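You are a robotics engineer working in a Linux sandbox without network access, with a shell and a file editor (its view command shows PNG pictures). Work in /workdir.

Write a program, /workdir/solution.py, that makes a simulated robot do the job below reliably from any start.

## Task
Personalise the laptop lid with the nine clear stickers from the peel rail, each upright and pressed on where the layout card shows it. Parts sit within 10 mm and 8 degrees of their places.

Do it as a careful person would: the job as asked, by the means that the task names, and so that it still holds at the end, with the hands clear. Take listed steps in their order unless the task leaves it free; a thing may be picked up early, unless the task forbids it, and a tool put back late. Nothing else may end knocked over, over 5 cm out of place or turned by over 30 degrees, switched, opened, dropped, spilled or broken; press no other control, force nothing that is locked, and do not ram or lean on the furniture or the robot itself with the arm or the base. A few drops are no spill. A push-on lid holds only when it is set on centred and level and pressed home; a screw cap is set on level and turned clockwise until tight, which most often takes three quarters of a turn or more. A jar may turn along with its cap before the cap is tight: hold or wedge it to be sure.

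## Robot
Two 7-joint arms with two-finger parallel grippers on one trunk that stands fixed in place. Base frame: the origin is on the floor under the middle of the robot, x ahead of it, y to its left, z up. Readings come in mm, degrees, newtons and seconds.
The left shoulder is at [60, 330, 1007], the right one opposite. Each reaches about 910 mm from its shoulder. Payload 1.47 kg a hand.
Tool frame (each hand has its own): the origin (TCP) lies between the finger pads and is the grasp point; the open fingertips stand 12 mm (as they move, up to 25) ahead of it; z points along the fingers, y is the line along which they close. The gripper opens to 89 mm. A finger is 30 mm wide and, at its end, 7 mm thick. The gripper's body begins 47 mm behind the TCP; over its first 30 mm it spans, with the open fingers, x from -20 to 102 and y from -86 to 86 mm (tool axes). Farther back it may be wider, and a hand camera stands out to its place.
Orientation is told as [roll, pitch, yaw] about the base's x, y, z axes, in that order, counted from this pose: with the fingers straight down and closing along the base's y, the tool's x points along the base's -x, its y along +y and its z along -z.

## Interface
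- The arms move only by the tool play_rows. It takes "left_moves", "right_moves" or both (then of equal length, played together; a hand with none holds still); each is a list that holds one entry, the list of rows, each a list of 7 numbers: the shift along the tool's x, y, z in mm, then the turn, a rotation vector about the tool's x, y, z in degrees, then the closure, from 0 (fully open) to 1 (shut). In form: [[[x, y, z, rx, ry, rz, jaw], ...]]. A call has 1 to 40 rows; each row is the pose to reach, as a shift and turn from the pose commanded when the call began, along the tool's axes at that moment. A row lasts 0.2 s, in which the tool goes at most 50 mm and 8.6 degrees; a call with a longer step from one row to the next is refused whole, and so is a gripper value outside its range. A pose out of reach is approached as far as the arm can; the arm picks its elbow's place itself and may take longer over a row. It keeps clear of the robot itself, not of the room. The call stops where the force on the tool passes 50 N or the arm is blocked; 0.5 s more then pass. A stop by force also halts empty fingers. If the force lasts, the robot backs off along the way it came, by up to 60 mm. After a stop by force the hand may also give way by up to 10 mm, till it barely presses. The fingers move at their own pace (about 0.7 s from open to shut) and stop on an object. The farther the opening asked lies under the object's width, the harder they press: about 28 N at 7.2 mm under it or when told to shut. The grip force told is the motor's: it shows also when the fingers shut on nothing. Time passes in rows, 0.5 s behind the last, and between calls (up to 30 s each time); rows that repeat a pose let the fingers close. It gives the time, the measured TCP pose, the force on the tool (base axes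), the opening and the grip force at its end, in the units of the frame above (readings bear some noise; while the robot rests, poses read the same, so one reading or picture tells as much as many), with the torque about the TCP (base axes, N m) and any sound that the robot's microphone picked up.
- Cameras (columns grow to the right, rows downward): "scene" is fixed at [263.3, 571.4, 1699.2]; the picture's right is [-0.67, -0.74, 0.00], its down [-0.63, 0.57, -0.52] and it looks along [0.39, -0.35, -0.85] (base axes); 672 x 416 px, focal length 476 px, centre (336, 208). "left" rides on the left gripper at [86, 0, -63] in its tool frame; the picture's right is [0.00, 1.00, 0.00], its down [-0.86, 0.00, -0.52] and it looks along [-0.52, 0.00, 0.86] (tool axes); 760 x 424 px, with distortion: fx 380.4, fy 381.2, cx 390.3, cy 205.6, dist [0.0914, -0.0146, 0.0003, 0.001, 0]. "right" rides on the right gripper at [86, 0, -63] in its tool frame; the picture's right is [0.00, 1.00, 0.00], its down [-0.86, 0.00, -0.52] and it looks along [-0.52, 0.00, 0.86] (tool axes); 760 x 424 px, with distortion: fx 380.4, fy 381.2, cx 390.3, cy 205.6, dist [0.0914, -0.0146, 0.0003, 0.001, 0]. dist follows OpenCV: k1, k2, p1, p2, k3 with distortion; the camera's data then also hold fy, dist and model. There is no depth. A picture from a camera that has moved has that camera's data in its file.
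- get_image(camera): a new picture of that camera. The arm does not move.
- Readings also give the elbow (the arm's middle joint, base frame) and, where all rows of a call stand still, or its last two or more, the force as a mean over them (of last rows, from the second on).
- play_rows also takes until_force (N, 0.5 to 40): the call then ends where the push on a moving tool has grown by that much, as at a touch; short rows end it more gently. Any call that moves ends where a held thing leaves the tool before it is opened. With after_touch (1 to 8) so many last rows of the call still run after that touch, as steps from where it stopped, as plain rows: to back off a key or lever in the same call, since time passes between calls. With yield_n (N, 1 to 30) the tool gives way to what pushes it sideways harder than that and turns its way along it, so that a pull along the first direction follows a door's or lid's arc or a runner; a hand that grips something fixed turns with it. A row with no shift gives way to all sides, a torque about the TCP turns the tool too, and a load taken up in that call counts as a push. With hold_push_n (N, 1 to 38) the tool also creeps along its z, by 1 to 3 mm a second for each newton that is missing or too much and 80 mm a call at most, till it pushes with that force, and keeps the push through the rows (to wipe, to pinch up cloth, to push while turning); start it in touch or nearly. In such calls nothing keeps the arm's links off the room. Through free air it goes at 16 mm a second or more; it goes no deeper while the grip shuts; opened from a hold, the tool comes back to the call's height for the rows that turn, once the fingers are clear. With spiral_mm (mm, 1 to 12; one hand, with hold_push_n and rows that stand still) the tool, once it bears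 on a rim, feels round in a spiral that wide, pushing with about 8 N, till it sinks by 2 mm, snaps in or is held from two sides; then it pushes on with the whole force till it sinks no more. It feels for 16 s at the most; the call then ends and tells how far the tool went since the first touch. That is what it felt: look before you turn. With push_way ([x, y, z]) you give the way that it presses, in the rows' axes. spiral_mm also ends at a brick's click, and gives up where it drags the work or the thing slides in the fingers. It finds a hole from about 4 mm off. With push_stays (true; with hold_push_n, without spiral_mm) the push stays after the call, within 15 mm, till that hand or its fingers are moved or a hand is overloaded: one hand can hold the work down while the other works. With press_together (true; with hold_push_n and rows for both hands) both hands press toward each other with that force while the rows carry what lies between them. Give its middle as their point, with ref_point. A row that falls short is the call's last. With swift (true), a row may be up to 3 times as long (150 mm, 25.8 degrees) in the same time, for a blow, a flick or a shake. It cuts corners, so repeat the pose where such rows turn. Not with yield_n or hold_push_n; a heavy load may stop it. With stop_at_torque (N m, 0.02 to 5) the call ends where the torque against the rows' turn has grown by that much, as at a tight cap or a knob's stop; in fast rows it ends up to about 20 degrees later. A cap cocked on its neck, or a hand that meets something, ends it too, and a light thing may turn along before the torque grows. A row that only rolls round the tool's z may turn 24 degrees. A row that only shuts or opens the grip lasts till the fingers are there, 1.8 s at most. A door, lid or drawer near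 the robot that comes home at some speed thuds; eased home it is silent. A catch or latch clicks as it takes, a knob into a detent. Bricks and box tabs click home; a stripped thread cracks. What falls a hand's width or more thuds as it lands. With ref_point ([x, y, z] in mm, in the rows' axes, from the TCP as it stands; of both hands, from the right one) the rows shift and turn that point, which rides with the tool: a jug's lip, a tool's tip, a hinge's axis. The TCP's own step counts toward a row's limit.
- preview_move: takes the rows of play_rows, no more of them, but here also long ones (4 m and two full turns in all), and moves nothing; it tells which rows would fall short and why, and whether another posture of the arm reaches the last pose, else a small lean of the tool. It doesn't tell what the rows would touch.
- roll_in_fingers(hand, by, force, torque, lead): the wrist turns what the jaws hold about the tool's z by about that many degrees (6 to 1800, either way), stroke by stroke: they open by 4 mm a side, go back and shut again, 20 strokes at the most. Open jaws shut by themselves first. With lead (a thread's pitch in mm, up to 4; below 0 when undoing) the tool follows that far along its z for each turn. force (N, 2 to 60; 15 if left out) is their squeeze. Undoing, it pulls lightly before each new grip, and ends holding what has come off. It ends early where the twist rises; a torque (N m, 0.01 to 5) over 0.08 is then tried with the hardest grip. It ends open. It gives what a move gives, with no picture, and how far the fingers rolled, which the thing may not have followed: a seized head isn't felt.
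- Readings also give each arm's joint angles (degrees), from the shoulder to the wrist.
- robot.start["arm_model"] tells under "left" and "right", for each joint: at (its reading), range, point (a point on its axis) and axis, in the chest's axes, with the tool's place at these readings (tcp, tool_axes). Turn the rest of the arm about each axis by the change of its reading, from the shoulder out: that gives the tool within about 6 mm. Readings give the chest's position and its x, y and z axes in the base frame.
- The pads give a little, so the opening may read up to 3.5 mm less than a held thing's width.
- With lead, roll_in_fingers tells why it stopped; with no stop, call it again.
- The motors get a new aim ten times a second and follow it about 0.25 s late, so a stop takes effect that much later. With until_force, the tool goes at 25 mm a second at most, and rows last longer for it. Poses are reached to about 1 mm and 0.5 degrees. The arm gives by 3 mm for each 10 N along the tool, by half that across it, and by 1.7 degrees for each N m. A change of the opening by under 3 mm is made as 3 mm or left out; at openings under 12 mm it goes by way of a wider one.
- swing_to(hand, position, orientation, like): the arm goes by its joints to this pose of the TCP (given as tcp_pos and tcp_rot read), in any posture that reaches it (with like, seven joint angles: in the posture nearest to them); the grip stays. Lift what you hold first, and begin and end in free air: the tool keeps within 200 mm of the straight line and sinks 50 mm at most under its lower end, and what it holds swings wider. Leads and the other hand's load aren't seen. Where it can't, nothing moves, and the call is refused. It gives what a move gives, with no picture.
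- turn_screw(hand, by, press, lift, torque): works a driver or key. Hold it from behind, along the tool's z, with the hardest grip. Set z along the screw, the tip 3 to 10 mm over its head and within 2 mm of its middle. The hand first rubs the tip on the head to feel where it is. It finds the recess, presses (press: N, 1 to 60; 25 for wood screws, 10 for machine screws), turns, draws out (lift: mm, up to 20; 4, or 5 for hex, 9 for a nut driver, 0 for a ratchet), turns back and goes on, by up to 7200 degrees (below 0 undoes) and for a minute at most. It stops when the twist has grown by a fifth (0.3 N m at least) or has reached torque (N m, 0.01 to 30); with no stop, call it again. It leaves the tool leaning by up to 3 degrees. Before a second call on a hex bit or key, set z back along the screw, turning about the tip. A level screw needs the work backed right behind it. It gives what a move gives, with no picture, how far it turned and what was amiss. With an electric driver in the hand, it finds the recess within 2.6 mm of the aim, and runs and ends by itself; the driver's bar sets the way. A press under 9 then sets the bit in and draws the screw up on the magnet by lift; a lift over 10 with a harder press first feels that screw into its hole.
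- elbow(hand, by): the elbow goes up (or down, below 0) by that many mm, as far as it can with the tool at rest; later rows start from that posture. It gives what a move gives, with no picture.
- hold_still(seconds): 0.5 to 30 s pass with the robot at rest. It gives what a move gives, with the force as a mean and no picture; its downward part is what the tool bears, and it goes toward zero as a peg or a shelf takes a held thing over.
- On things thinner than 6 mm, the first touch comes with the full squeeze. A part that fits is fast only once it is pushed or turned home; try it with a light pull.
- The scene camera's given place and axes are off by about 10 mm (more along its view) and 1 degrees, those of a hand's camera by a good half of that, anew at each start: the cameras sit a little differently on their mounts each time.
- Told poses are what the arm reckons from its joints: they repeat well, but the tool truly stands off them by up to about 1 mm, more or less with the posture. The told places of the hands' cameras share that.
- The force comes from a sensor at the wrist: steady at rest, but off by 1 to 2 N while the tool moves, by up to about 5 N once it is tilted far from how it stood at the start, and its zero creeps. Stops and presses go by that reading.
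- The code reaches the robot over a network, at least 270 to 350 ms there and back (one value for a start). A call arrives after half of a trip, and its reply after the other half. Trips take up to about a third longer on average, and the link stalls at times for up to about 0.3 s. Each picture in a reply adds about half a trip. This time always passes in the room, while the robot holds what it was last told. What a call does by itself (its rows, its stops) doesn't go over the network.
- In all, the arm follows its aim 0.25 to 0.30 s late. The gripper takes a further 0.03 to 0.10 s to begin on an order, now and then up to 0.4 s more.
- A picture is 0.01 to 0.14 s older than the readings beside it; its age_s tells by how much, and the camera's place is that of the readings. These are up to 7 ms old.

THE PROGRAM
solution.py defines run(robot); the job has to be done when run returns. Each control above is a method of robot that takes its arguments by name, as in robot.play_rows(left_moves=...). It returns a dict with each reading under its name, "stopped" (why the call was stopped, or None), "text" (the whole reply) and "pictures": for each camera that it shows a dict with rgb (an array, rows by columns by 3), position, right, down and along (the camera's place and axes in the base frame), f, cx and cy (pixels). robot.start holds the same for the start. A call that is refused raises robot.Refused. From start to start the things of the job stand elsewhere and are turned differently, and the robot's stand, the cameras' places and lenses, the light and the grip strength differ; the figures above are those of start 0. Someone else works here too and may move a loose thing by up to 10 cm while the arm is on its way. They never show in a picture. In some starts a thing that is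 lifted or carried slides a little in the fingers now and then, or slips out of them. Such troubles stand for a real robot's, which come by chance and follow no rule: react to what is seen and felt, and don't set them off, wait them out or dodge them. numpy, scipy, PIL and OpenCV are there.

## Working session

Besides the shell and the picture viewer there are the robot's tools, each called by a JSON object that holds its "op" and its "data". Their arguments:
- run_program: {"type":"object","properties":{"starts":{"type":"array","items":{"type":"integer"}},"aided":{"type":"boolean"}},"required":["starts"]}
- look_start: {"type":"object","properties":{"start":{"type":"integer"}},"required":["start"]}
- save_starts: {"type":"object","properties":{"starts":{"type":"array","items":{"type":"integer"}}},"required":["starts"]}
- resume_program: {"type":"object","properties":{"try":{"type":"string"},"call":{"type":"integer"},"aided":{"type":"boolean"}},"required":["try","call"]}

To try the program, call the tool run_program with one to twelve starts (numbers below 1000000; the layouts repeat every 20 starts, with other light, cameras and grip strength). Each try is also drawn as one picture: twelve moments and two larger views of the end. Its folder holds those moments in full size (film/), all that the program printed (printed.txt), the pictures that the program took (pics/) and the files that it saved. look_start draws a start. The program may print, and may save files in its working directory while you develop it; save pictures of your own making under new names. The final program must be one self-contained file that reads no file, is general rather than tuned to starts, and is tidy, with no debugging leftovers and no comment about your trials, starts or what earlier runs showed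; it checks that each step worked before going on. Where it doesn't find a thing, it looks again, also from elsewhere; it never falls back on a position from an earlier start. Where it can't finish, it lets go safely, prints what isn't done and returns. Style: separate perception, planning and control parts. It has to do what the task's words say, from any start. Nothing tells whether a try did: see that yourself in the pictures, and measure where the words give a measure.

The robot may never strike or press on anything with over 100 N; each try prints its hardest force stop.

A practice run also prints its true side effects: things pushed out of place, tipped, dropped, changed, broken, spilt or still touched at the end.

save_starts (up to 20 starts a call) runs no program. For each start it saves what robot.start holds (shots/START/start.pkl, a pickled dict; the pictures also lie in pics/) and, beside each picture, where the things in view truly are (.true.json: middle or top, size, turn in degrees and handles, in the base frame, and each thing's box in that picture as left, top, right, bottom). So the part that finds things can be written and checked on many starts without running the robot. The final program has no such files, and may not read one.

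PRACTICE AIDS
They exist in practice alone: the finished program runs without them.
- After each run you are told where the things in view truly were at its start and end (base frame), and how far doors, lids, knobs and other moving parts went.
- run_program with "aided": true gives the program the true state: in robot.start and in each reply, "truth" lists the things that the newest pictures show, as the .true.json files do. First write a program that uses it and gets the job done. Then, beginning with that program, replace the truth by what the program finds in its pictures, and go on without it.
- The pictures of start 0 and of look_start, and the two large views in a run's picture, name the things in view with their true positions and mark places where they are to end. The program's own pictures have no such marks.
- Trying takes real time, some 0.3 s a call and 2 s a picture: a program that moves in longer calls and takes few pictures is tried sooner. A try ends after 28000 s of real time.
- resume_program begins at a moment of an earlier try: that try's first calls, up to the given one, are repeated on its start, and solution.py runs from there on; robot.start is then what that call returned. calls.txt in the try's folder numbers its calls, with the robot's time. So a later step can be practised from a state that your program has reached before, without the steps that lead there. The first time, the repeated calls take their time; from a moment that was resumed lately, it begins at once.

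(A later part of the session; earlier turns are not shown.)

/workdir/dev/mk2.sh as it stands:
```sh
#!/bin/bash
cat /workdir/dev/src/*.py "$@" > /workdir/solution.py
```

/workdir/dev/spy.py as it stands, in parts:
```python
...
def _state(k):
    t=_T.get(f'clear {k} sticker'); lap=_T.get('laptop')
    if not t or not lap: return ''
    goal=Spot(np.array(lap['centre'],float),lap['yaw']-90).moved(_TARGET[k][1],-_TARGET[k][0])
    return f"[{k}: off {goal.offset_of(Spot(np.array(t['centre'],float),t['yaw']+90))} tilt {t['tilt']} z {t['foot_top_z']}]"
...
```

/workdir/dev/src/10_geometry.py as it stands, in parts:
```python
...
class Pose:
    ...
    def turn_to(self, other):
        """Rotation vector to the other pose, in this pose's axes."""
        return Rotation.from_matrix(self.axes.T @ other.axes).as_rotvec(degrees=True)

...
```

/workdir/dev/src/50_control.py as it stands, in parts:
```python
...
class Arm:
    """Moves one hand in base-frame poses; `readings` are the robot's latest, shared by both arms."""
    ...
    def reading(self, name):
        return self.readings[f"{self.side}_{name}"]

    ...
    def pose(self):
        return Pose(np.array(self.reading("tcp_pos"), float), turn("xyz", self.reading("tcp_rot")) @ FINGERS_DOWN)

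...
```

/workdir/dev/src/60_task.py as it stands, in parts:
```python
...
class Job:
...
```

{"op": "run_program", "data": {"starts": [300,301,302,303,304,305,306,307,308,309], "aided": false}}

```text
start 300: the program ran to its end; ended at 566 s after 278 calls; force stops 0; side effects: none; picture: runs/038_start300/film.png
truly, at the start (base frame, mm): laptop middle [645.0, 335.0, 753.0], turned 90.0 degrees; clear letter n sticker middle [603.0, 90.0, 810.0], turned -93.0 degrees; clear sun sticker middle [600.0, 41.0, 810.0], turned -93.0 degrees; clear letter d sticker middle [597.0, -9.0, 810.0], turned -93.0 degrees; clear letter r sticker middle [594.0, -59.0, 810.0], turned -93.0 degrees; clear fir sticker middle [591.0, -109.0, 810.0], turned -93.0 degrees; clear letter e sticker middle [588.0, -159.0, 810.0], turned -93.0 degrees; clear letter o sticker middle [585.0, -209.0, 810.0], turned -93.0 degrees; clear mountain sticker middle [582.0, -259.0, 810.0], turned -93.0 degrees; clear letter i sticker middle [579.0, -309.0, 810.0], turned -93.0 degrees; sticker peel rail middle [628.0, -111.0, 775.0], turned -93.0 degrees; backing of the hello sticker middle [772.0, -160.0, 740.0], turned -77.0 degrees
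truly, at the end (base frame, mm): laptop middle [645.0, 335.0, 753.0], turned 90.0 degrees; clear letter n sticker middle [566.0, 209.0, 778.0], turned -90.0 degrees; clear sun sticker middle [716.0, 219.0, 778.0], turned -90.0 degrees; clear letter d sticker middle [567.0, 379.0, 778.0], turned -90.0 degrees; clear letter r sticker middle [566.0, 464.0, 778.0], turned -90.0 degrees; clear fir sticker middle [677.0, 472.0, 778.0], turned -90.0 degrees; clear letter e sticker middle [567.0, 335.0, 778.0], turned -90.0 degrees; clear letter o sticker middle [567.0, 252.0, 778.0], turned -90.0 degrees; clear mountain sticker middle [651.0, 220.0, 778.0], turned -90.0 degrees; clear letter i sticker middle [567.0, 420.0, 778.0], turned -90.0 degrees; motorbike sticker middle [666.0, 357.0, 778.0], turned -81.0 degrees; laptop lid middle [646.0, 335.0, 772.0], turned to -0.0 degrees (shut 0.0, open 100.0)
truly, parts that move: laptop lid turns from 0 (shut) to 100 (open) degrees: -0 at the start, -0 to -0 on the way, -0 at the end; printer power button slides from 0 (shut) to 2 (open) mm: -0 at the start, -0 to -0 on the way, -0 at the end; printer tray extension slides from 0 (shut) to 82 (open) mm: 0 at the start, 0 to 0 on the way, 0 at the end; printer paper flap turns from 0 (shut) to 90 (open) degrees: 90 at the start, 90 to 90 on the way, 90 at the end; printer copy button slides from 0 (shut) to 2 (open) mm: -0 at the start, -0 to -0 on the way, -0 at the end; printer scan button slides from 0 (shut) to 2 (open) mm: -0 at the start, -0 to -0 on the way, -0 at the end; printer test button slides from 0 (shut) to 2 (open) mm: -0 at the start, -0 to -0 on the way, -0 at the end; printer stop button slides from 0 (shut) to 2 (open) mm: -0 at the start, -0 to -0 on the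 way, -0 at the end
Done: all 9 stickers are pressed on where the card shows them.

start 301: the program ran to its end; ended at 671 s after 313 calls; force stops 0; side effects: none; picture: runs/038_start301/film.png
truly, at the start (base frame, mm): laptop middle [695.0, 285.0, 753.0], turned 90.0 degrees; clear letter n sticker middle [657.0, 21.0, 810.0], turned -90.0 degrees; clear sun sticker middle [657.0, -29.0, 810.0], turned -90.0 degrees; clear letter d sticker middle [656.0, -79.0, 810.0], turned -90.0 degrees; clear letter r sticker middle [656.0, -129.0, 810.0], turned -90.0 degrees; clear fir sticker middle [656.0, -179.0, 810.0], turned -90.0 degrees; clear letter e sticker middle [656.0, -229.0, 810.0], turned -90.0 degrees; clear letter o sticker middle [655.0, -279.0, 810.0], turned -90.0 degrees; clear mountain sticker middle [655.0, -329.0, 810.0], turned -90.0 degrees; clear letter i sticker middle [655.0, -379.0, 810.0], turned -90.0 degrees; laptop lid middle [696.0, 285.0, 772.0], turned to -0.0 degrees (shut 0.0, open 100.0); motorbike sticker middle [716.0, 307.0, 778.0], turned -81.0 degrees
truly, at the end (base frame, mm): laptop middle [695.0, 285.0, 753.0], turned 90.0 degrees; clear letter n sticker middle [617.0, 158.0, 778.0], turned -90.0 degrees; clear sun sticker middle [766.0, 168.0, 778.0], turned -90.0 degrees; clear letter d sticker middle [616.0, 329.0, 778.0], turned -90.0 degrees; clear letter r sticker middle [616.0, 412.0, 778.0], turned -90.0 degrees; clear fir sticker middle [727.0, 422.0, 778.0], turned -90.0 degrees; clear letter e sticker middle [616.0, 285.0, 778.0], turned -90.0 degrees; clear letter o sticker middle [617.0, 203.0, 778.0], turned -90.0 degrees; clear mountain sticker middle [703.0, 169.0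, 778.0], turned -90.0 degrees; clear letter i sticker middle [617.0, 369.0, 778.0], turned -90.0 degrees; laptop lid middle [696.0, 285.0, 772.0], turned to -0.0 degrees (shut 0.0, open 100.0); motorbike sticker middle [716.0, 307.0, 778.0], turned -81.0 degrees
truly, parts that move: laptop lid turns from 0 (shut) to 100 (open) degrees: -0 at the start, -0 to -0 on the way, -0 at the end; printer tray extension slides from 0 (shut) to 82 (open) mm: 0 at the start, 0 to 0 on the way, 0 at the end; printer paper flap turns from 0 (shut) to 90 (open) degrees: 90 at the start, 90 to 90 on the way, 90 at the end; printer power button slides from 0 (shut) to 2 (open) mm: -0 at the start, -0 to -0 on the way, -0 at the end; printer copy button slides from 0 (shut) to 2 (open) mm: -0 at the start, -0 to -0 on the way, -0 at the end; printer scan button slides from 0 (shut) to 2 (open) mm: -0 at the start, -0 to -0 on the way, -0 at the end; printer test button slides from 0 (shut) to 2 (open) mm: -0 at the start, -0 to -0 on the way, -0 at the end
Done: all 9 stickers are pressed on where the card shows them.

start 302: the program ran to its end; ended at 677 s after 312 calls; force stops 0; side effects: none; picture: runs/038_start302/film.png
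truly, at the start (base frame, mm): laptop middle [645.0, 235.0, 753.0], turned 90.0 degrees; clear letter n sticker middle [591.0, -5.0, 810.0], turned -95.0 degrees; clear sun sticker middle [587.0, -54.0, 810.0], turned -95.0 degrees; clear letter d sticker middle [582.0, -104.0, 810.0], turned -95.0 degrees; clear letter r sticker middle [578.0, -154.0, 810.0], turned -95.0 degrees; clear fir sticker middle [573.0, -204.0, 810.0], turned -95.0 degrees; clear letter e sticker middle [569.0, -254.0, 810.0], turned -95.0 degrees; clear letter o sticker middle [564.0, -303.0, 810.0], turned -95.0 degrees; clear mountain sticker middle [560.0, -353.0, 810.0], turned -95.0 degrees; clear letter i sticker middle [556.0, -403.0, 810.0], turned -95.0 degrees; sticker peel rail middle [611.0, -207.0, 775.0], turned -95.0 degrees; laptop lid middle [646.0, 235.0, 772.0], turned to -0.0 degrees (shut 0.0, open 100.0); motorbike sticker middle [666.0, 257.0, 778.0], turned -81.0 degrees
truly, at the end (base frame, mm): laptop middle [645.0, 235.0, 753.0], turned 90.0 degrees; clear letter n sticker middle [568.0, 108.0, 778.0], turned -89.0 degrees; clear sun sticker middle [718.0, 122.0, 778.0], turned -90.0 degrees; clear letter d sticker middle [565.0, 278.0, 778.0], turned -90.0 degrees; clear letter r sticker middle [566.0, 362.0, 778.0], turned -90.0 degrees; clear fir sticker middle [675.0, 371.0, 778.0], turned -90.0 degrees; clear letter e sticker middle [567.0, 235.0, 778.0], turned -90.0 degrees; clear letter o sticker middle [565.0, 152.0, 778.0], turned -90.0 degrees; clear mountain sticker middle [653.0, 121.0, 778.0], turned -90.0 degrees; clear letter i sticker middle [567.0, 319.0, 778.0], turned -89.0 degrees; motorbike sticker middle [666.0, 257.0, 778.0],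 turned -81.0 degrees; laptop lid middle [646.0, 235.0, 772.0], turned to -0.0 degrees (shut 0.0, open 100.0)
truly, parts that move: laptop lid turns from 0 (shut) to 100 (open) degrees: -0 at the start, -0 to -0 on the way, -0 at the end; printer tray extension slides from 0 (shut) to 82 (open) mm: 0 at the start, 0 to 0 on the way, 0 at the end; printer paper flap turns from 0 (shut) to 90 (open) degrees: 90 at the start, 90 to 90 on the way, 90 at the end; printer power button slides from 0 (shut) to 2 (open) mm: -0 at the start, -0 to -0 on the way, -0 at the end; printer copy button slides from 0 (shut) to 2 (open) mm: -0 at the start, -0 to -0 on the way, -0 at the end; printer scan button slides from 0 (shut) to 2 (open) mm: -0 at the start, -0 to -0 on the way, -0 at the end; printer test button slides from 0 (shut) to 2 (open) mm: -0 at the start, -0 to -0 on the way, -0 at the end; printer stop button slides from 0 (shut) to 2 (open) mm: -0 at the start, -0 to -0 on the way, -0 at the end
Done: all 9 stickers are pressed on where the card shows them.

start 303: the program ran to its end; ended at 642 s after 304 calls; force stops 0; side effects: none; picture: runs/038_start303/film.png
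truly, at the start (base frame, mm): laptop middle [695.0, 335.0, 753.0], turned 90.0 degrees; clear letter n sticker middle [637.0, 38.0, 810.0], turned -100.0 degrees; clear sun sticker middle [628.0, -11.0, 810.0], turned -100.0 degrees; clear letter d sticker middle [619.0, -61.0, 810.0], turned -100.0 degrees; clear letter r sticker middle [610.0, -110.0, 810.0], turned -100.0 degrees; clear fir sticker middle [601.0, -159.0, 810.0], turned -100.0 degrees; clear letter e sticker middle [592.0, -208.0, 810.0], turned -100.0 degrees; clear letter o sticker middle [584.0, -257.0, 810.0], turned -100.0 degrees; clear mountain sticker middle [575.0, -307.0, 810.0], turned -100.0 degrees; clear letter i sticker middle [566.0, -356.0, 810.0], turned -100.0 degrees; laptop lid middle [696.0, 335.0, 772.0], turned to -0.0 degrees (shut 0.0, open 100.0); sticker peel rail middle [638.0, -166.0, 775.0], turned -100.0 degrees; motorbike sticker middle [716.0, 357.0, 778.0], turned -81.0 degrees
truly, at the end (base frame, mm): laptop middle [695.0, 335.0, 753.0], turned 90.0 degrees; clear letter n sticker middle [615.0, 209.0, 778.0], turned -90.0 degrees; clear sun sticker middle [766.0, 219.0, 778.0], turned -90.0 degrees; clear letter d sticker middle [615.0, 379.0, 778.0], turned -90.0 degrees; clear letter r sticker middle [614.0, 463.0, 778.0], turned -90.0 degrees; clear fir sticker middle [727.0, 472.0, 778.0], turned -90.0 degrees; clear letter e sticker middle [615.0, 334.0, 778.0], turned -90.0 degrees; clear letter o sticker middle [615.0, 253.0, 778.0], turned -90.0 degrees; clear mountain sticker middle [700.0, 221.0, 778.0], turned -90.0 degrees; clear letter i sticker middle [615.0, 420.0, 778.0], turned -90.0 degrees; laptop lid middle [696.0, 335.0, 772.0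], turned to -0.0 degrees (shut 0.0, open 100.0); motorbike sticker middle [716.0, 357.0, 778.0], turned -81.0 degrees; printer tray extension middle [944.0, 194.0, 766.0], slid to 0.0 (shut 0.0, open 82.0); backing paper scrap middle [911.0, 257.0, 740.0], its own corners [[863.0, 249.0, 740.0], [883.0, 227.0, 740.0], [916.0, 221.0, 740.0], [927.0, 299.0, 740.0]], 100% lying open; printer paper flap middle [940.0, 176.0, 763.0], turned to 90.0 degrees (shut 0.0, open 90.0)
truly, parts that move: laptop lid turns from 0 (shut) to 100 (open) degrees: -0 at the start, -0 to -0 on the way, -0 at the end; printer tray extension slides from 0 (shut) to 82 (open) mm: 0 at the start, 0 to 0 on the way, 0 at the end; printer paper flap turns from 0 (shut) to 90 (open) degrees: 90 at the start, 90 to 90 on the way, 90 at the end; printer power button slides from 0 (shut) to 2 (open) mm: -0 at the start, -0 to -0 on the way, -0 at the end; printer copy button slides from 0 (shut) to 2 (open) mm: -0 at the start, -0 to -0 on the way, -0 at the end; printer scan button slides from 0 (shut) to 2 (open) mm: -0 at the start, -0 to -0 on the way, -0 at the end; printer test button slides from 0 (shut) to 2 (open) mm: -0 at the start, -0 to -0 on the way, -0 at the end
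Done: all 9 stickers are pressed on where the card shows them.

start 304: the program ran to its end; ended at 714 s after 323 calls; force stops 0; side effects: none; picture: runs/038_start304/film.png
truly, at the start (base frame, mm): laptop middle [645.0, 185.0, 753.0], turned 90.0 degrees; clear letter n sticker middle [563.0, -40.0, 810.0], turned -98.0 degrees; clear sun sticker middle [557.0, -90.0, 810.0], turned -98.0 degrees; clear letter d sticker middle [550.0, -140.0, 810.0], turned -98.0 degrees; clear letter r sticker middle [543.0, -189.0, 810.0], turned -98.0 degrees; clear fir sticker middle [537.0, -239.0, 810.0], turned -98.0 degrees; clear letter e sticker middle [530.0, -288.0, 810.0], turned -98.0 degrees; clear letter o sticker middle [524.0, -338.0, 810.0], turned -98.0 degrees; clear mountain sticker middle [517.0, -387.0, 810.0], turned -98.0 degrees; clear letter i sticker middle [510.0, -437.0, 810.0], turned -98.0 degrees; sticker peel rail middle [574.0, -244.0, 775.0], turned -98.0 degrees; laptop lid middle [646.0, 185.0, 772.0], turned to -0.0 degrees (shut 0.0, open 100.0); motorbike sticker middle [666.0, 207.0, 778.0], turned -81.0 degrees; backing of the hello sticker middle [772.0, -310.0, 740.0], turned -77.0 degrees; clear hello sticker middle [774.0, -319.0, 740.0], turned -77.0 degrees
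truly, at the end (base frame, mm): laptop middle [645.0, 185.0, 753.0], turned 90.0 degrees; clear letter n sticker middle [566.0, 59.0, 778.0], turned -90.0 degrees; clear sun sticker middle [717.0, 71.0, 778.0], turned -90.0 degrees; clear letter d sticker middle [565.0, 227.0, 778.0], turned -90.0 degrees; clear letter r sticker middle [565.0, 312.0, 778.0], turned -90.0 degrees; clear fir sticker middle [675.0, 321.0, 778.0], turned -90.0 degrees; clear letter e sticker middle [566.0, 186.0, 778.0], turned -90.0 degrees; clear letter o sticker middle [566.0, 101.0, 778.0], turned -90.0 degrees; clear mountain sticker middle [653.0, 69.0, 778.0], turned -91.0 degrees; clear letter i sticker middle [567.0, 271.0, 778.0], turned -90.0 degrees; laptop lid middle [646.0, 185.0, 772.0], turned to -0.0 degrees (shut 0.0, open 100.0); motorbike sticker middle [666.0, 207.0, 778.0], turned -81.0 degrees; printer power button middle [826.0, -114.0, 913.0], slid to -0.0 (shut 0.0, open 2.0); printer copy button middle [844.0, -136.0, 913.0], slid to -0.0 (shut 0.0, open 2.0); printer scan button middle [861.0, -158.0, 913.0], slid to -0.0 (shut 0.0, open 2.0); sticker peel rail middle [574.0, -244.0, 775.0], turned -98.0 degrees
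truly, parts that move: laptop lid turns from 0 (shut) to 100 (open) degrees: -0 at the start, -0 to -0 on the way, -0 at the end; printer tray extension slides from 0 (shut) to 82 (open) mm: 0 at the start, 0 to 0 on the way, 0 at the end; printer paper flap turns from 0 (shut) to 90 (open) degrees: 90 at the start, 90 to 90 on the way, 90 at the end; printer power button slides from 0 (shut) to 2 (open) mm: -0 at the start, -0 to -0 on the way, -0 at the end; printer copy button slides from 0 (shut) to 2 (open) mm: -0 at the start, -0 to -0 on the way, -0 at the end; printer scan button slides from 0 (shut) to 2 (open) mm: -0 at the start, -0 to -0 on the way, -0 at the end; printer test button slides from 0 (shut) to 2 (open) mm: -0 at the start, -0 to -0 on the way, -0 at the end; printer stop button slides from 0 (shut) to 2 (open) mm: -0 at the start, -0 to -0 on the way, -0 at the end
Done: all 9 stickers are pressed on where the card shows them.

start 305: the program ran to its end; ended at 583 s after 277 calls; force stops 0; side effects: none; picture: runs/038_start305/film.png
truly, at the start (base frame, mm): laptop middle [645.0, 335.0, 753.0], turned 90.0 degrees; clear letter n sticker middle [616.0, 93.0, 810.0], turned -105.0 degrees; clear sun sticker middle [603.0, 45.0, 810.0], turned -105.0 degrees; clear letter d sticker middle [590.0, -4.0, 810.0], turned -105.0 degrees; clear letter r sticker middle [578.0, -52.0, 810.0], turned -105.0 degrees; clear fir sticker middle [565.0, -100.0, 810.0], turned -105.0 degrees; clear letter e sticker middle [552.0, -149.0, 810.0], turned -105.0 degrees; clear letter o sticker middle [539.0, -197.0, 810.0], turned -105.0 degrees; clear mountain sticker middle [526.0, -245.0, 810.0], turned -105.0 degrees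; clear letter i sticker middle [513.0, -293.0, 810.0], turned -105.0 degrees; sticker peel rail middle [601.0, -110.0, 775.0], turned -105.0 degrees; laptop lid middle [646.0, 335.0, 772.0], turned to -0.0 degrees (shut 0.0, open 100.0); motorbike sticker middle [666.0, 357.0, 778.0], turned -81.0 degrees
truly, at the end (base frame, mm): laptop middle [645.0, 335.0, 753.0], turned 90.0 degrees; clear letter n sticker middle [566.0, 208.0, 778.0], turned -90.0 degrees; clear sun sticker middle [714.0, 221.0, 778.0], turned -90.0 degrees; clear letter d sticker middle [566.0, 378.0, 778.0], turned -90.0 degrees; clear letter r sticker middle [565.0, 464.0, 778.0], turned -90.0 degrees; clear fir sticker middle [676.0, 472.0, 778.0], turned -90.0 degrees; clear letter e sticker middle [564.0, 334.0, 778.0], turned -90.0 degrees; clear letter o sticker middle [565.0, 251.0, 778.0], turned -90.0 degrees; clear mountain sticker middle [649.0, 219.0, 778.0], turned -90.0 degrees; clear letter i sticker middle [565.0, 421.0, 778.0], turned -90.0 degrees; printer power button middle [826.0, 36.0, 913.0], slid to -0.0 (shut 0.0, open 2.0); laptop lid middle [646.0, 335.0, 772.0], turned to -0.0 degrees (shut 0.0, open 100.0); motorbike sticker middle [666.0, 357.0, 778.0], turned -81.0 degrees; printer tray extension middle [894.0, 194.0, 766.0], slid to 0.0 (shut 0.0, open 82.0); printer paper flap middle [890.0, 176.0, 763.0], turned to 90.0 degrees (shut 0.0, open 90.0); backing paper scrap middle [861.0, 257.0, 740.0], its own corners [[813.0, 249.0, 740.0], [833.0, 227.0, 740.0], [866.0, 221.0, 740.0], [877.0, 299.0, 740.0]], 100% lying open
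truly, parts that move: laptop lid turns from 0 (shut) to 100 (open) degrees: -0 at the start, -0 to -0 on the way, -0 at the end; printer power button slides from 0 (shut) to 2 (open) mm: -0 at the start, -0 to -0 on the way, -0 at the end; printer tray extension slides from 0 (shut) to 82 (open) mm: 0 at the start, 0 to 0 on the way, 0 at the end; printer paper flap turns from 0 (shut) to 90 (open) degrees: 90 at the start, 90 to 90 on the way, 90 at the end; printer copy button slides from 0 (shut) to 2 (open) mm: -0 at the start, -0 to -0 on the way, -0 at the end; printer scan button slides from 0 (shut) to 2 (open) mm: -0 at the start, -0 to -0 on the way, -0 at the end; printer test button slides from 0 (shut) to 2 (open) mm: -0 at the start, -0 to -0 on the way, -0 at the end; printer stop button slides from 0 (shut) to 2 (open) mm: -0 at the start, -0 to -0 on the way, -0 at the end
Done: all 9 stickers are pressed on where the card shows them.

start 306: the program ran to its end; ended at 708 s after 322 calls; force stops 0; side effects: none; picture: runs/038_start306/film.png
truly, at the start (base frame, mm): laptop middle [695.0, 285.0, 753.0], turned 90.0 degrees; clear letter n sticker middle [561.0, 6.0, 810.0], turned -81.0 degrees; clear sun sticker middle [569.0, -43.0, 810.0], turned -81.0 degrees; clear letter d sticker middle [577.0, -93.0, 810.0], turned -81.0 degrees; clear letter r sticker middle [586.0, -142.0, 810.0], turned -81.0 degrees; clear fir sticker middle [594.0, -191.0, 810.0], turned -81.0 degrees; clear letter e sticker middle [602.0, -241.0, 810.0], turned -81.0 degrees; clear letter o sticker middle [610.0, -290.0, 810.0], turned -81.0 degrees; clear mountain sticker middle [618.0, -339.0, 810.0], turned -81.0 degrees; clear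 letter i sticker middle [627.0, -389.0, 810.0], turned -81.0 degrees; sticker peel rail middle [631.0, -185.0, 775.0], turned -81.0 degrees; laptop lid middle [696.0, 285.0, 772.0], turned to -0.0 degrees (shut 0.0, open 100.0); motorbike sticker middle [716.0, 307.0, 778.0], turned -81.0 degrees; backing of the explore sticker middle [812.0, -372.0, 740.0], turned -97.0 degrees; clear explore sticker middle [811.0, -381.0, 740.0], turned -97.0 degrees; clear hello sticker middle [824.0, -219.0, 740.0], turned -77.0 degrees
truly, at the end (base frame, mm): laptop middle [695.0, 285.0, 753.0], turned 90.0 degrees; clear letter n sticker middle [617.0, 159.0, 778.0], turned -90.0 degrees; clear sun sticker middle [768.0, 173.0, 778.0], turned -90.0 degrees; clear letter d sticker middle [617.0, 328.0, 778.0], turned -90.0 degrees; clear letter r sticker middle [617.0, 411.0, 778.0], turned -90.0 degrees; clear fir sticker middle [727.0, 421.0, 778.0], turned -90.0 degrees; clear letter e sticker middle [617.0, 285.0, 778.0], turned -90.0 degrees; clear letter o sticker middle [619.0, 203.0, 778.0], turned -90.0 degrees; clear mountain sticker middle [703.0, 171.0, 778.0], turned -90.0 degrees; clear letter i sticker middle [619.0, 371.0, 778.0], turned -90.0 degrees; laptop lid middle [696.0, 285.0, 772.0], turned to -0.0 degrees (shut 0.0, open 100.0); motorbike sticker middle [716.0, 307.0, 778.0], turned -81.0 degrees
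truly, parts that move: laptop lid turns from 0 (shut) to 100 (open) degrees: -0 at the start, -0 to -0 on the way, -0 at the end; printer tray extension slides from 0 (shut) to 82 (open) mm: 0 at the start, 0 to 0 on the way, 0 at the end; printer paper flap turns from 0 (shut) to 90 (open) degrees: 90 at the start, 90 to 90 on the way, 90 at the end; printer power button slides from 0 (shut) to 2 (open) mm: -0 at the start, -0 to -0 on the way, -0 at the end; printer copy button slides from 0 (shut) to 2 (open) mm: -0 at the start, -0 to -0 on the way, -0 at the end; printer scan button slides from 0 (shut) to 2 (open) mm: -0 at the start, -0 to -0 on the way, -0 at the end
Done: all 9 stickers are pressed on where the card shows them.

start 307: the program ran to its end; ended at 929 s after 417 calls; force stops 0; side effects: none; picture: runs/038_start307/film.png
truly, at the start (base frame, mm): laptop middle [695.0, 335.0, 753.0], turned 90.0 degrees; clear letter n sticker middle [599.0, 70.0, 810.0], turned -89.0 degrees; clear sun sticker middle [599.0, 20.0, 810.0], turned -89.0 degrees; clear letter d sticker middle [600.0, -30.0, 810.0], turned -89.0 degrees; clear letter r sticker middle [601.0, -80.0, 810.0], turned -89.0 degrees; clear fir sticker middle [601.0, -130.0, 810.0], turned -89.0 degrees; clear letter e sticker middle [602.0, -180.0, 810.0], turned -89.0 degrees; clear letter o sticker middle [603.0, -230.0, 810.0], turned -89.0 degrees; clear mountain sticker middle [604.0, -280.0, 810.0], turned -89.0 degrees; clear letter i sticker middle [604.0, -330.0, 810.0], turned -89.0 degrees; laptop lid middle [696.0, 335.0, 772.0], turned to -0.0 degrees (shut 0.0, open 100.0); motorbike sticker middle [716.0, 357.0, 778.0], turned -81.0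 degrees; printer power button middle [876.0, 36.0, 913.0], slid to -0.0 (shut 0.0, open 2.0); printer copy button middle [894.0, 14.0, 913.0], slid to -0.0 (shut 0.0, open 2.0); sticker peel rail middle [639.0, -130.0, 775.0], turned -89.0 degrees; printer scan button middle [911.0, -8.0, 913.0], slid to -0.0 (shut 0.0, open 2.0)
truly, at the end (base frame, mm): laptop middle [695.0, 335.0, 753.0], turned 90.0 degrees; clear letter n sticker middle [614.0, 207.0, 778.0], turned -90.0 degrees; clear sun sticker middle [765.0, 220.0, 778.0], turned -90.0 degrees; clear letter d sticker middle [615.0, 379.0, 778.0], turned -91.0 degrees; clear letter r sticker middle [616.0, 463.0, 778.0], turned -90.0 degrees; clear fir sticker middle [717.0, -408.0, 740.0], turned 94.0 degrees; clear letter e sticker middle [615.0, 335.0, 778.0], turned -90.0 degrees; clear letter o sticker middle [614.0, 253.0, 778.0], turned -90.0 degrees; clear mountain sticker middle [699.0, 219.0, 778.0], turned -90.0 degrees; clear letter i sticker middle [619.0, 418.0, 778.0], turned -90.0 degrees; printer power button middle [876.0, 36.0, 913.0], slid to -0.0 (shut 0.0, open 2.0); laptop lid middle [696.0, 335.0, 772.0], turned to -0.0 degrees (shut 0.0, open 100.0); motorbike sticker middle [716.0, 357.0, 778.0], turned -81.0 degrees; printer copy button middle [894.0, 14.0, 913.0], slid to -0.0 (shut 0.0, open 2.0); printer scan button middle [911.0, -8.0, 913.0], slid to -0.0 (shut 0.0, open 2.0); printer test button middle [928.0, -30.0, 913.0], slid to -0.0 (shut 0.0, open 2.0)
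truly, parts that move: laptop lid turns from 0 (shut) to 100 (open) degrees: -0 at the start, -0 to 0.1 on the way, -0 at the end; printer power button slides from 0 (shut) to 2 (open) mm: -0 at the start, -0 to -0 on the way, -0 at the end; printer copy button slides from 0 (shut) to 2 (open) mm: -0 at the start, -0 to -0 on the way, -0 at the end; printer scan button slides from 0 (shut) to 2 (open) mm: -0 at the start, -0 to -0 on the way, -0 at the end; printer tray extension slides from 0 (shut) to 82 (open) mm: 0 at the start, 0 to 0 on the way, 0 at the end; printer paper flap turns from 0 (shut) to 90 (open) degrees: 90 at the start, 90 to 90 on the way, 90 at the end; printer test button slides from 0 (shut) to 2 (open) mm: -0 at the start, -0 to -0 on the way, -0 at the end
Setback with the sticker for -117 mm across and +12 mm up from the lid's print: it did not come down on the lid.
Cannot go on: 1 of the stickers were not found on the rail.
Not done: the sticker for -117 mm across and +12 mm up from the lid's print was not put on.

start 308: the program ran to its end; ended at 657 s after 307 calls; force stops 0; side effects: none; picture: runs/038_start308/film.png
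truly, at the start (base frame, mm): laptop middle [645.0, 335.0, 753.0], turned 90.0 degrees; clear letter n sticker middle [483.0, 64.0, 810.0], turned -90.0 degrees; clear sun sticker middle [483.0, 14.0, 810.0], turned -90.0 degrees; clear letter d sticker middle [483.0, -36.0, 810.0], turned -90.0 degrees; clear letter r sticker middle [483.0, -86.0, 810.0], turned -90.0 degrees; clear fir sticker middle [482.0, -136.0, 810.0], turned -90.0 degrees; clear letter e sticker middle [482.0, -186.0, 810.0], turned -90.0 degrees; clear letter o sticker middle [482.0, -236.0, 810.0], turned -90.0 degrees; clear mountain sticker middle [482.0, -286.0, 810.0], turned -90.0 degrees; clear letter i sticker middle [482.0, -336.0, 810.0], turned -90.0 degrees; laptop lid middle [646.0, 335.0, 772.0], turned to -0.0 degrees (shut 0.0, open 100.0); motorbike sticker middle [666.0, 357.0, 778.0], turned -81.0 degrees; sticker peel rail middle [520.0, -136.0, 775.0], turned -90.0 degrees; layout card middle [869.0, 441.0, 829.0], turned -92.0 degrees; backing paper scrap middle [861.0, 257.0, 740.0], its own corners [[813.0, 249.0, 740.0], [833.0, 227.0, 740.0], [866.0, 221.0, 740.0], [877.0, 299.0, 740.0]], 100% lying open; printer tray extension middle [894.0, 194.0, 766.0], slid to 0.0 (shut 0.0, open 82.0)
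truly, at the end (base frame, mm): laptop middle [645.0, 335.0, 753.0], turned 90.0 degrees; clear letter n sticker middle [566.0, 209.0, 778.0], turned -90.0 degrees; clear sun sticker middle [717.0, 220.0, 778.0], turned -90.0 degrees; clear letter d sticker middle [567.0, 377.0, 778.0], turned -90.0 degrees; clear letter r sticker middle [570.0, 463.0, 778.0], turned -91.0 degrees; clear fir sticker middle [676.0, 472.0, 778.0], turned -90.0 degrees; clear letter e sticker middle [567.0, 335.0, 778.0], turned -90.0 degrees; clear letter o sticker middle [567.0, 252.0, 778.0], turned -90.0 degrees; clear mountain sticker middle [652.0, 222.0, 778.0], turned -90.0 degrees; clear letter i sticker middle [567.0, 421.0, 778.0], turned -90.0 degrees; laptop lid middle [646.0, 335.0, 772.0], turned to -0.0 degrees (shut 0.0, open 100.0); motorbike sticker middle [666.0, 357.0, 778.0], turned -81.0 degrees; printer tray extension middle [894.0, 194.0, 766.0], slid to 0.0 (shut 0.0, open 82.0); printer paper flap middle [890.0, 176.0, 763.0], turned to 90.0 degrees (shut 0.0, open 90.0); backing paper scrap middle [861.0, 257.0, 740.0], its own corners [[813.0, 249.0, 740.0], [833.0, 227.0, 740.0], [866.0, 221.0, 740.0], [877.0, 299.0, 740.0]], 100% lying open; layout card middle [869.0, 441.0, 829.0], turned -92.0 degrees
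truly, parts that move: laptop lid turns from 0 (shut) to 100 (open) degrees: -0 at the start, -0 to -0 on the way, -0 at the end; printer tray extension slides from 0 (shut) to 82 (open) mm: 0 at the start, 0 to 0 on the way, 0 at the end; printer paper flap turns from 0 (shut) to 90 (open) degrees: 90 at the start, 90 to 90 on the way, 90 at the end; printer power button slides from 0 (shut) to 2 (open) mm: -0 at the start, -0 to -0 on the way, -0 at the end; printer copy button slides from 0 (shut) to 2 (open) mm: -0 at the start, -0 to -0 on the way, -0 at the end; printer scan button slides from 0 (shut) to 2 (open) mm: -0 at the start, -0 to -0 on the way, -0 at the end
Done: all 9 stickers are pressed on where the card shows them.

start 309: the program ran to its end; ended at 632 s after 303 calls; force stops 0; side effects: none; picture: runs/038_start309/film.png
truly, at the start (base frame, mm): laptop middle [596.0, 273.0, 753.0], turned -89.0 degrees; clear letter n sticker middle [578.0, -8.0, 810.0], turned -100.0 degrees; clear sun sticker middle [569.0, -57.0, 810.0], turned -100.0 degrees; clear letter d sticker middle [561.0, -107.0, 810.0], turned -100.0 degrees; clear letter r sticker middle [552.0, -156.0, 810.0], turned -100.0 degrees; clear fir sticker middle [544.0, -205.0, 810.0], turned -100.0 degrees; clear letter e sticker middle [535.0, -255.0, 810.0], turned -100.0 degrees; clear letter o sticker middle [527.0, -304.0, 810.0], turned -100.0 degrees; clear mountain sticker middle [518.0, -353.0, 810.0], turned -100.0 degrees; clear letter i sticker middle [510.0, -402.0, 810.0], turned -100.0 degrees; sticker peel rail middle [581.0, -212.0, 775.0], turned -100.0 degrees; motorbike sticker middle [576.0, 250.0, 778.0], turned 100.0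 degrees; laptop lid middle [595.0, 273.0, 772.0], turned to -0.0 degrees (shut 0.0, open 100.0)
truly, at the end (base frame, mm): laptop middle [596.0, 273.0, 753.0], turned -89.0 degrees; clear letter n sticker middle [674.0, 401.0, 778.0], turned 91.0 degrees; clear sun sticker middle [524.0, 386.0, 778.0], turned 91.0 degrees; clear letter d sticker middle [678.0, 232.0, 778.0], turned 91.0 degrees; clear letter r sticker middle [680.0, 146.0, 778.0], turned 91.0 degrees; clear fir sticker middle [570.0, 136.0, 778.0], turned 91.0 degrees; clear letter e sticker middle [677.0, 276.0, 778.0], turned 91.0 degrees; clear letter o sticker middle [674.0, 357.0, 778.0], turned 91.0 degrees; clear mountain sticker middle [589.0, 388.0, 778.0], turned 91.0 degrees; clear letter i sticker middle [678.0, 192.0, 778.0], turned 91.0 degrees; motorbike sticker middle [576.0, 250.0, 778.0], turned 100.0 degrees; laptop lid middle [595.0, 273.0, 772.0], turned to -0.0 degrees (shut 0.0, open 100.0)
truly, parts that move: laptop lid turns from 0 (shut) to 100 (open) degrees: -0 at the start, -0 to -0 on the way, -0 at the end; printer tray extension slides from 0 (shut) to 82 (open) mm: 0 at the start, 0 to 0 on the way, 0 at the end; printer paper flap turns from 0 (shut) to 90 (open) degrees: 90 at the start, 90 to 90 on the way, 90 at the end; printer power button slides from 0 (shut) to 2 (open) mm: -0 at the start, -0 to -0 on the way, -0 at the end; printer copy button slides from 0 (shut) to 2 (open) mm: -0 at the start, -0 to -0 on the way, -0 at the end; printer scan button slides from 0 (shut) to 2 (open) mm: -0 at the start, -0 to -0 on the way, -0 at the end; printer test button slides from 0 (shut) to 2 (open) mm: -0 at the start, -0 to -0 on the way, -0 at the end;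 printer pickup roller turns from 0 (shut) to 360 (open) degrees: 0 at the start, 0 to 0 on the way, 0 at the end
Done: all 9 stickers are pressed on where the card shows them.
```

```bash
cd /workdir/runs/038_start307; ls; ls pics | wc -l; cat printed.txt | head -20; cut -c1-200 calls.txt | head -150 | tail -120
```

```text
calls.txt
film
film.png
pics
printed.txt
solution.py
186
Setback with the sticker for -117 mm across and +12 mm up from the lid's print: it did not come down on the lid.
Cannot go on: 1 of the stickers were not found on the rail.
Not done: the sticker for -117 mm across and +12 mm up from the lid's print was not put on.
31 88.8 s get_image
32 91.1 s swing_to
33 91.4 s get_image
34 94.4 s swing_to
35 94.7 s get_image
36 110.8 s swing_to
37 112.2 s play_rows
38 115.8 s swing_to
39 117.1 s play_rows
40 117.4 s get_image
41 119.6 s play_rows
42 121.1 s play_rows
43 123.3 s play_rows
44 124.8 s play_rows
45 130.9 s swing_to
46 134.1 s swing_to
47 136.9 s swing_to
48 138.3 s play_rows
49 140.0 s play_rows
50 141.4 s play_rows
51 142.9 s play_rows
52 145.2 s play_rows
53 148.6 s swing_to
54 152.4 s swing_to
55 152.8 s get_image
56 155.8 s play_rows
57 157.9 s play_rows
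58 159.1 s play_rows
59 159.4 s get_image
60 161.5 s play_rows
61 165.0 s play_rows
62 167.3 s play_rows
63 170.5 s play_rows
64 171.8 s play_rows
65 175.0 s swing_to
66 175.3 s get_image
67 177.6 s play_rows
68 178.0 s get_image
69 180.7 s play_rows
70 184.2 s play_rows
71 187.6 s play_rows
72 188.8 s play_rows
73 191.2 s swing_to
74 191.6 s get_image
75 194.5 s play_rows
76 194.8 s get_image
77 197.6 s play_rows
78 201.1 s play_rows
79 203.3 s play_rows
80 203.7 s get_image
81 205.8 s play_rows
82 208.3 s play_rows
83 210.0 s play_rows
84 211.2 s play_rows
85 213.1 s play_rows
86 215.3 s play_rows
87 221.4 s play_rows
88 226.8 s play_rows
89 228.2 s play_rows
90 230.5 s play_rows
91 230.8 s get_image
92 233.0 s play_rows
93 238.7 s play_rows
94 243.7 s swing_to
95 247.3 s swing_to
96 248.7 s play_rows
97 249.0 s get_image
98 252.1 s play_rows
99 253.5 s play_rows
100 255.9 s play_rows
101 257.4 s play_rows
102 263.7 s swing_to
103 269.1 s swing_to
104 270.5 s play_rows
105 272.2 s play_rows
106 273.7 s play_rows
107 275.1 s play_rows
108 277.4 s play_rows
109 280.8 s swing_to
110 283.4 s swing_to
111 285.4 s swing_to
112 285.7 s get_image
113 287.8 s play_rows
114 289.1 s play_rows
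115 289.4 s get_image
116 291.3 s play_rows
117 294.9 s play_rows
118 297.2 s play_rows
119 300.4 s play_rows
120 301.8 s play_rows
121 303.1 s play_rows
122 304.8 s swing_to
123 305.1 s get_image
124 308.1 s play_rows
125 310.1 s play_rows
126 310.5 s get_image
127 312.4 s play_rows
128 316.0 s play_rows
129 318.2 s play_rows
130 321.6 s play_rows
131 322.9 s play_rows
132 324.7 s swing_to
133 325.0 s get_image
134 327.3 s play_rows
135 327.7 s get_image
136 329.5 s play_rows
137 333.0 s play_rows
138 335.3 s play_rows
139 338.5 s play_rows
140 339.8 s play_rows
141 341.6 s swing_to
142 341.9 s get_image
143 344.3 s play_rows
144 345.5 s play_rows
145 345.9 s get_image
146 347.7 s play_rows
147 351.2 s play_rows
148 353.5 s play_rows
149 356.9 s play_rows
150 358.1 s play_rows
```

View /workdir/runs/038_start307/film.png

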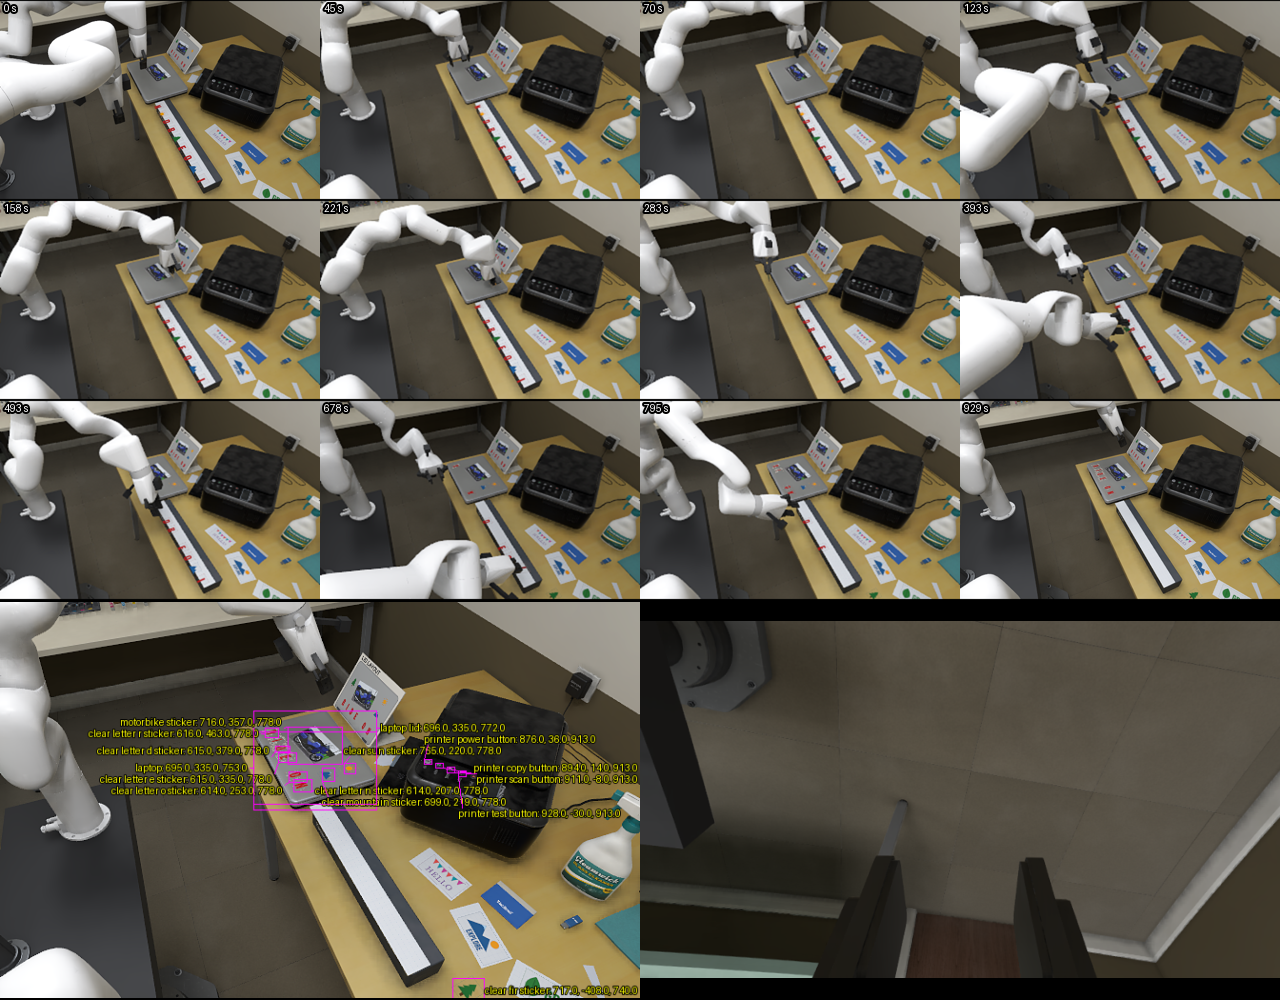

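```bash
cd /workdir/dev; cat > e20.py <<'EOF'

_fo=Arm.follow
_VERB=[None]
def _follow(self,way,*a,**k):
    _fo(self,way,*a,**k)
    if _VERB[0] is not None:
        d=_VERB[0].down
        print('##     call',_N[0],{x:y for x,y in k.items() if x!='push_way'},'off',self.pose.position-d.position,'turn',d.turn_to(self.pose),'F',self.reading('wrist_force'),'T',self.reading('wrist_torque'),'stop',self.readings['stopped'],'J',self.joints)
Arm.follow=_follow
_td=Job.touch_down
def _touch(self,way):
    _VERB[0]=way
    r=_td(self,way); _VERB[0]=None
    print('##   touch_down',r,'down',way.down.position,way.down.axes[:,2]*10,_state(self._m))
    return r
Job.touch_down=_touch
_ap=Job.apply; _CNT=[0]
def _apply(self,*a,**k):
    _CNT[0]+=1
    if _CNT[0]>2: raise RuntimeError('enough')
    return _ap(self,*a,**k)
Job.apply=_apply
EOF
./mk2.sh spy.py e20.py
```

```text
(no output)
```

{"op": "run_program", "data": {"starts": [307], "aided": true}}

```text
start 307: the program ran to its end; ended at 281 s after 115 calls; force stops 0; side effects: none; picture: runs/039_start307/film.png
truly, at the start (base frame, mm): laptop middle [695.0, 335.0, 753.0], turned 90.0 degrees; clear letter n sticker middle [599.0, 70.0, 810.0], turned -89.0 degrees; clear sun sticker middle [599.0, 20.0, 810.0], turned -89.0 degrees; clear letter d sticker middle [600.0, -30.0, 810.0], turned -89.0 degrees; clear letter r sticker middle [601.0, -80.0, 810.0], turned -89.0 degrees; clear fir sticker middle [601.0, -130.0, 810.0], turned -89.0 degrees; clear letter e sticker middle [602.0, -180.0, 810.0], turned -89.0 degrees; clear letter o sticker middle [603.0, -230.0, 810.0], turned -89.0 degrees; clear mountain sticker middle [604.0, -280.0, 810.0], turned -89.0 degrees; clear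 letter i sticker middle [604.0, -330.0, 810.0], turned -89.0 degrees; laptop lid middle [696.0, 335.0, 772.0], turned to -0.0 degrees (shut 0.0, open 100.0); motorbike sticker middle [716.0, 357.0, 778.0], turned -81.0 degrees; printer power button middle [876.0, 36.0, 913.0], slid to -0.0 (shut 0.0, open 2.0); printer copy button middle [894.0, 14.0, 913.0], slid to -0.0 (shut 0.0, open 2.0); sticker peel rail middle [639.0, -130.0, 775.0], turned -89.0 degrees; printer scan button middle [911.0, -8.0, 913.0], slid to -0.0 (shut 0.0, open 2.0)
truly, at the end (base frame, mm): laptop middle [695.0, 335.0, 753.0], turned 90.0 degrees; clear letter n sticker middle [598.0, 70.0, 810.0], turned -89.0 degrees; clear sun sticker middle [766.0, 217.0, 778.0], turned -90.0 degrees; clear letter d sticker middle [600.0, -30.0, 810.0], turned -89.0 degrees; clear letter r sticker middle [600.0, -80.0, 810.0], turned -89.0 degrees; clear fir sticker middle [728.0, 470.0, 778.0], turned -90.0 degrees; clear letter e sticker middle [602.0, -180.0, 810.0], turned -89.0 degrees; clear letter o sticker middle [603.0, -230.0, 810.0], turned -89.0 degrees; clear mountain sticker middle [603.0, -280.0, 810.0], turned -89.0 degrees; clear letter i sticker middle [604.0, -330.0, 810.0], turned -89.0 degrees; motorbike sticker middle [716.0, 357.0, 778.0], turned -81.0 degrees; laptop lid middle [696.0, 335.0, 772.0], turned to -0.0 degrees (shut 0.0, open 100.0); layout card middle [945.0, 442.0, 829.0], turned -89.0 degrees; backing paper scrap middle [911.0, 257.0, 740.0], its own corners [[863.0, 249.0, 740.0], [883.0, 227.0, 740.0], [916.0, 221.0, 740.0], [927.0, 299.0, 740.0]], 100% lying open; printer tray extension middle [944.0, 194.0, 766.0], slid to 0.0 (shut 0.0, open 82.0);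 printer paper flap middle [940.0, 176.0, 763.0], turned to 90.0 degrees (shut 0.0, open 90.0)
truly, parts that move: laptop lid turns from 0 (shut) to 100 (open) degrees: -0 at the start, -0 to -0 on the way, -0 at the end; printer power button slides from 0 (shut) to 2 (open) mm: -0 at the start, -0 to -0 on the way, -0 at the end; printer copy button slides from 0 (shut) to 2 (open) mm: -0 at the start, -0 to -0 on the way, -0 at the end; printer scan button slides from 0 (shut) to 2 (open) mm: -0 at the start, -0 to -0 on the way, -0 at the end; printer tray extension slides from 0 (shut) to 82 (open) mm: 0 at the start, 0 to 0 on the way, 0 at the end; printer paper flap turns from 0 (shut) to 90 (open) degrees: 90 at the start, 90 to 90 on the way, 90 at the end; printer test button slides from 0 (shut) to 2 (open) mm: -0 at the start, -0 to -0 on the way, -0 at the end
```

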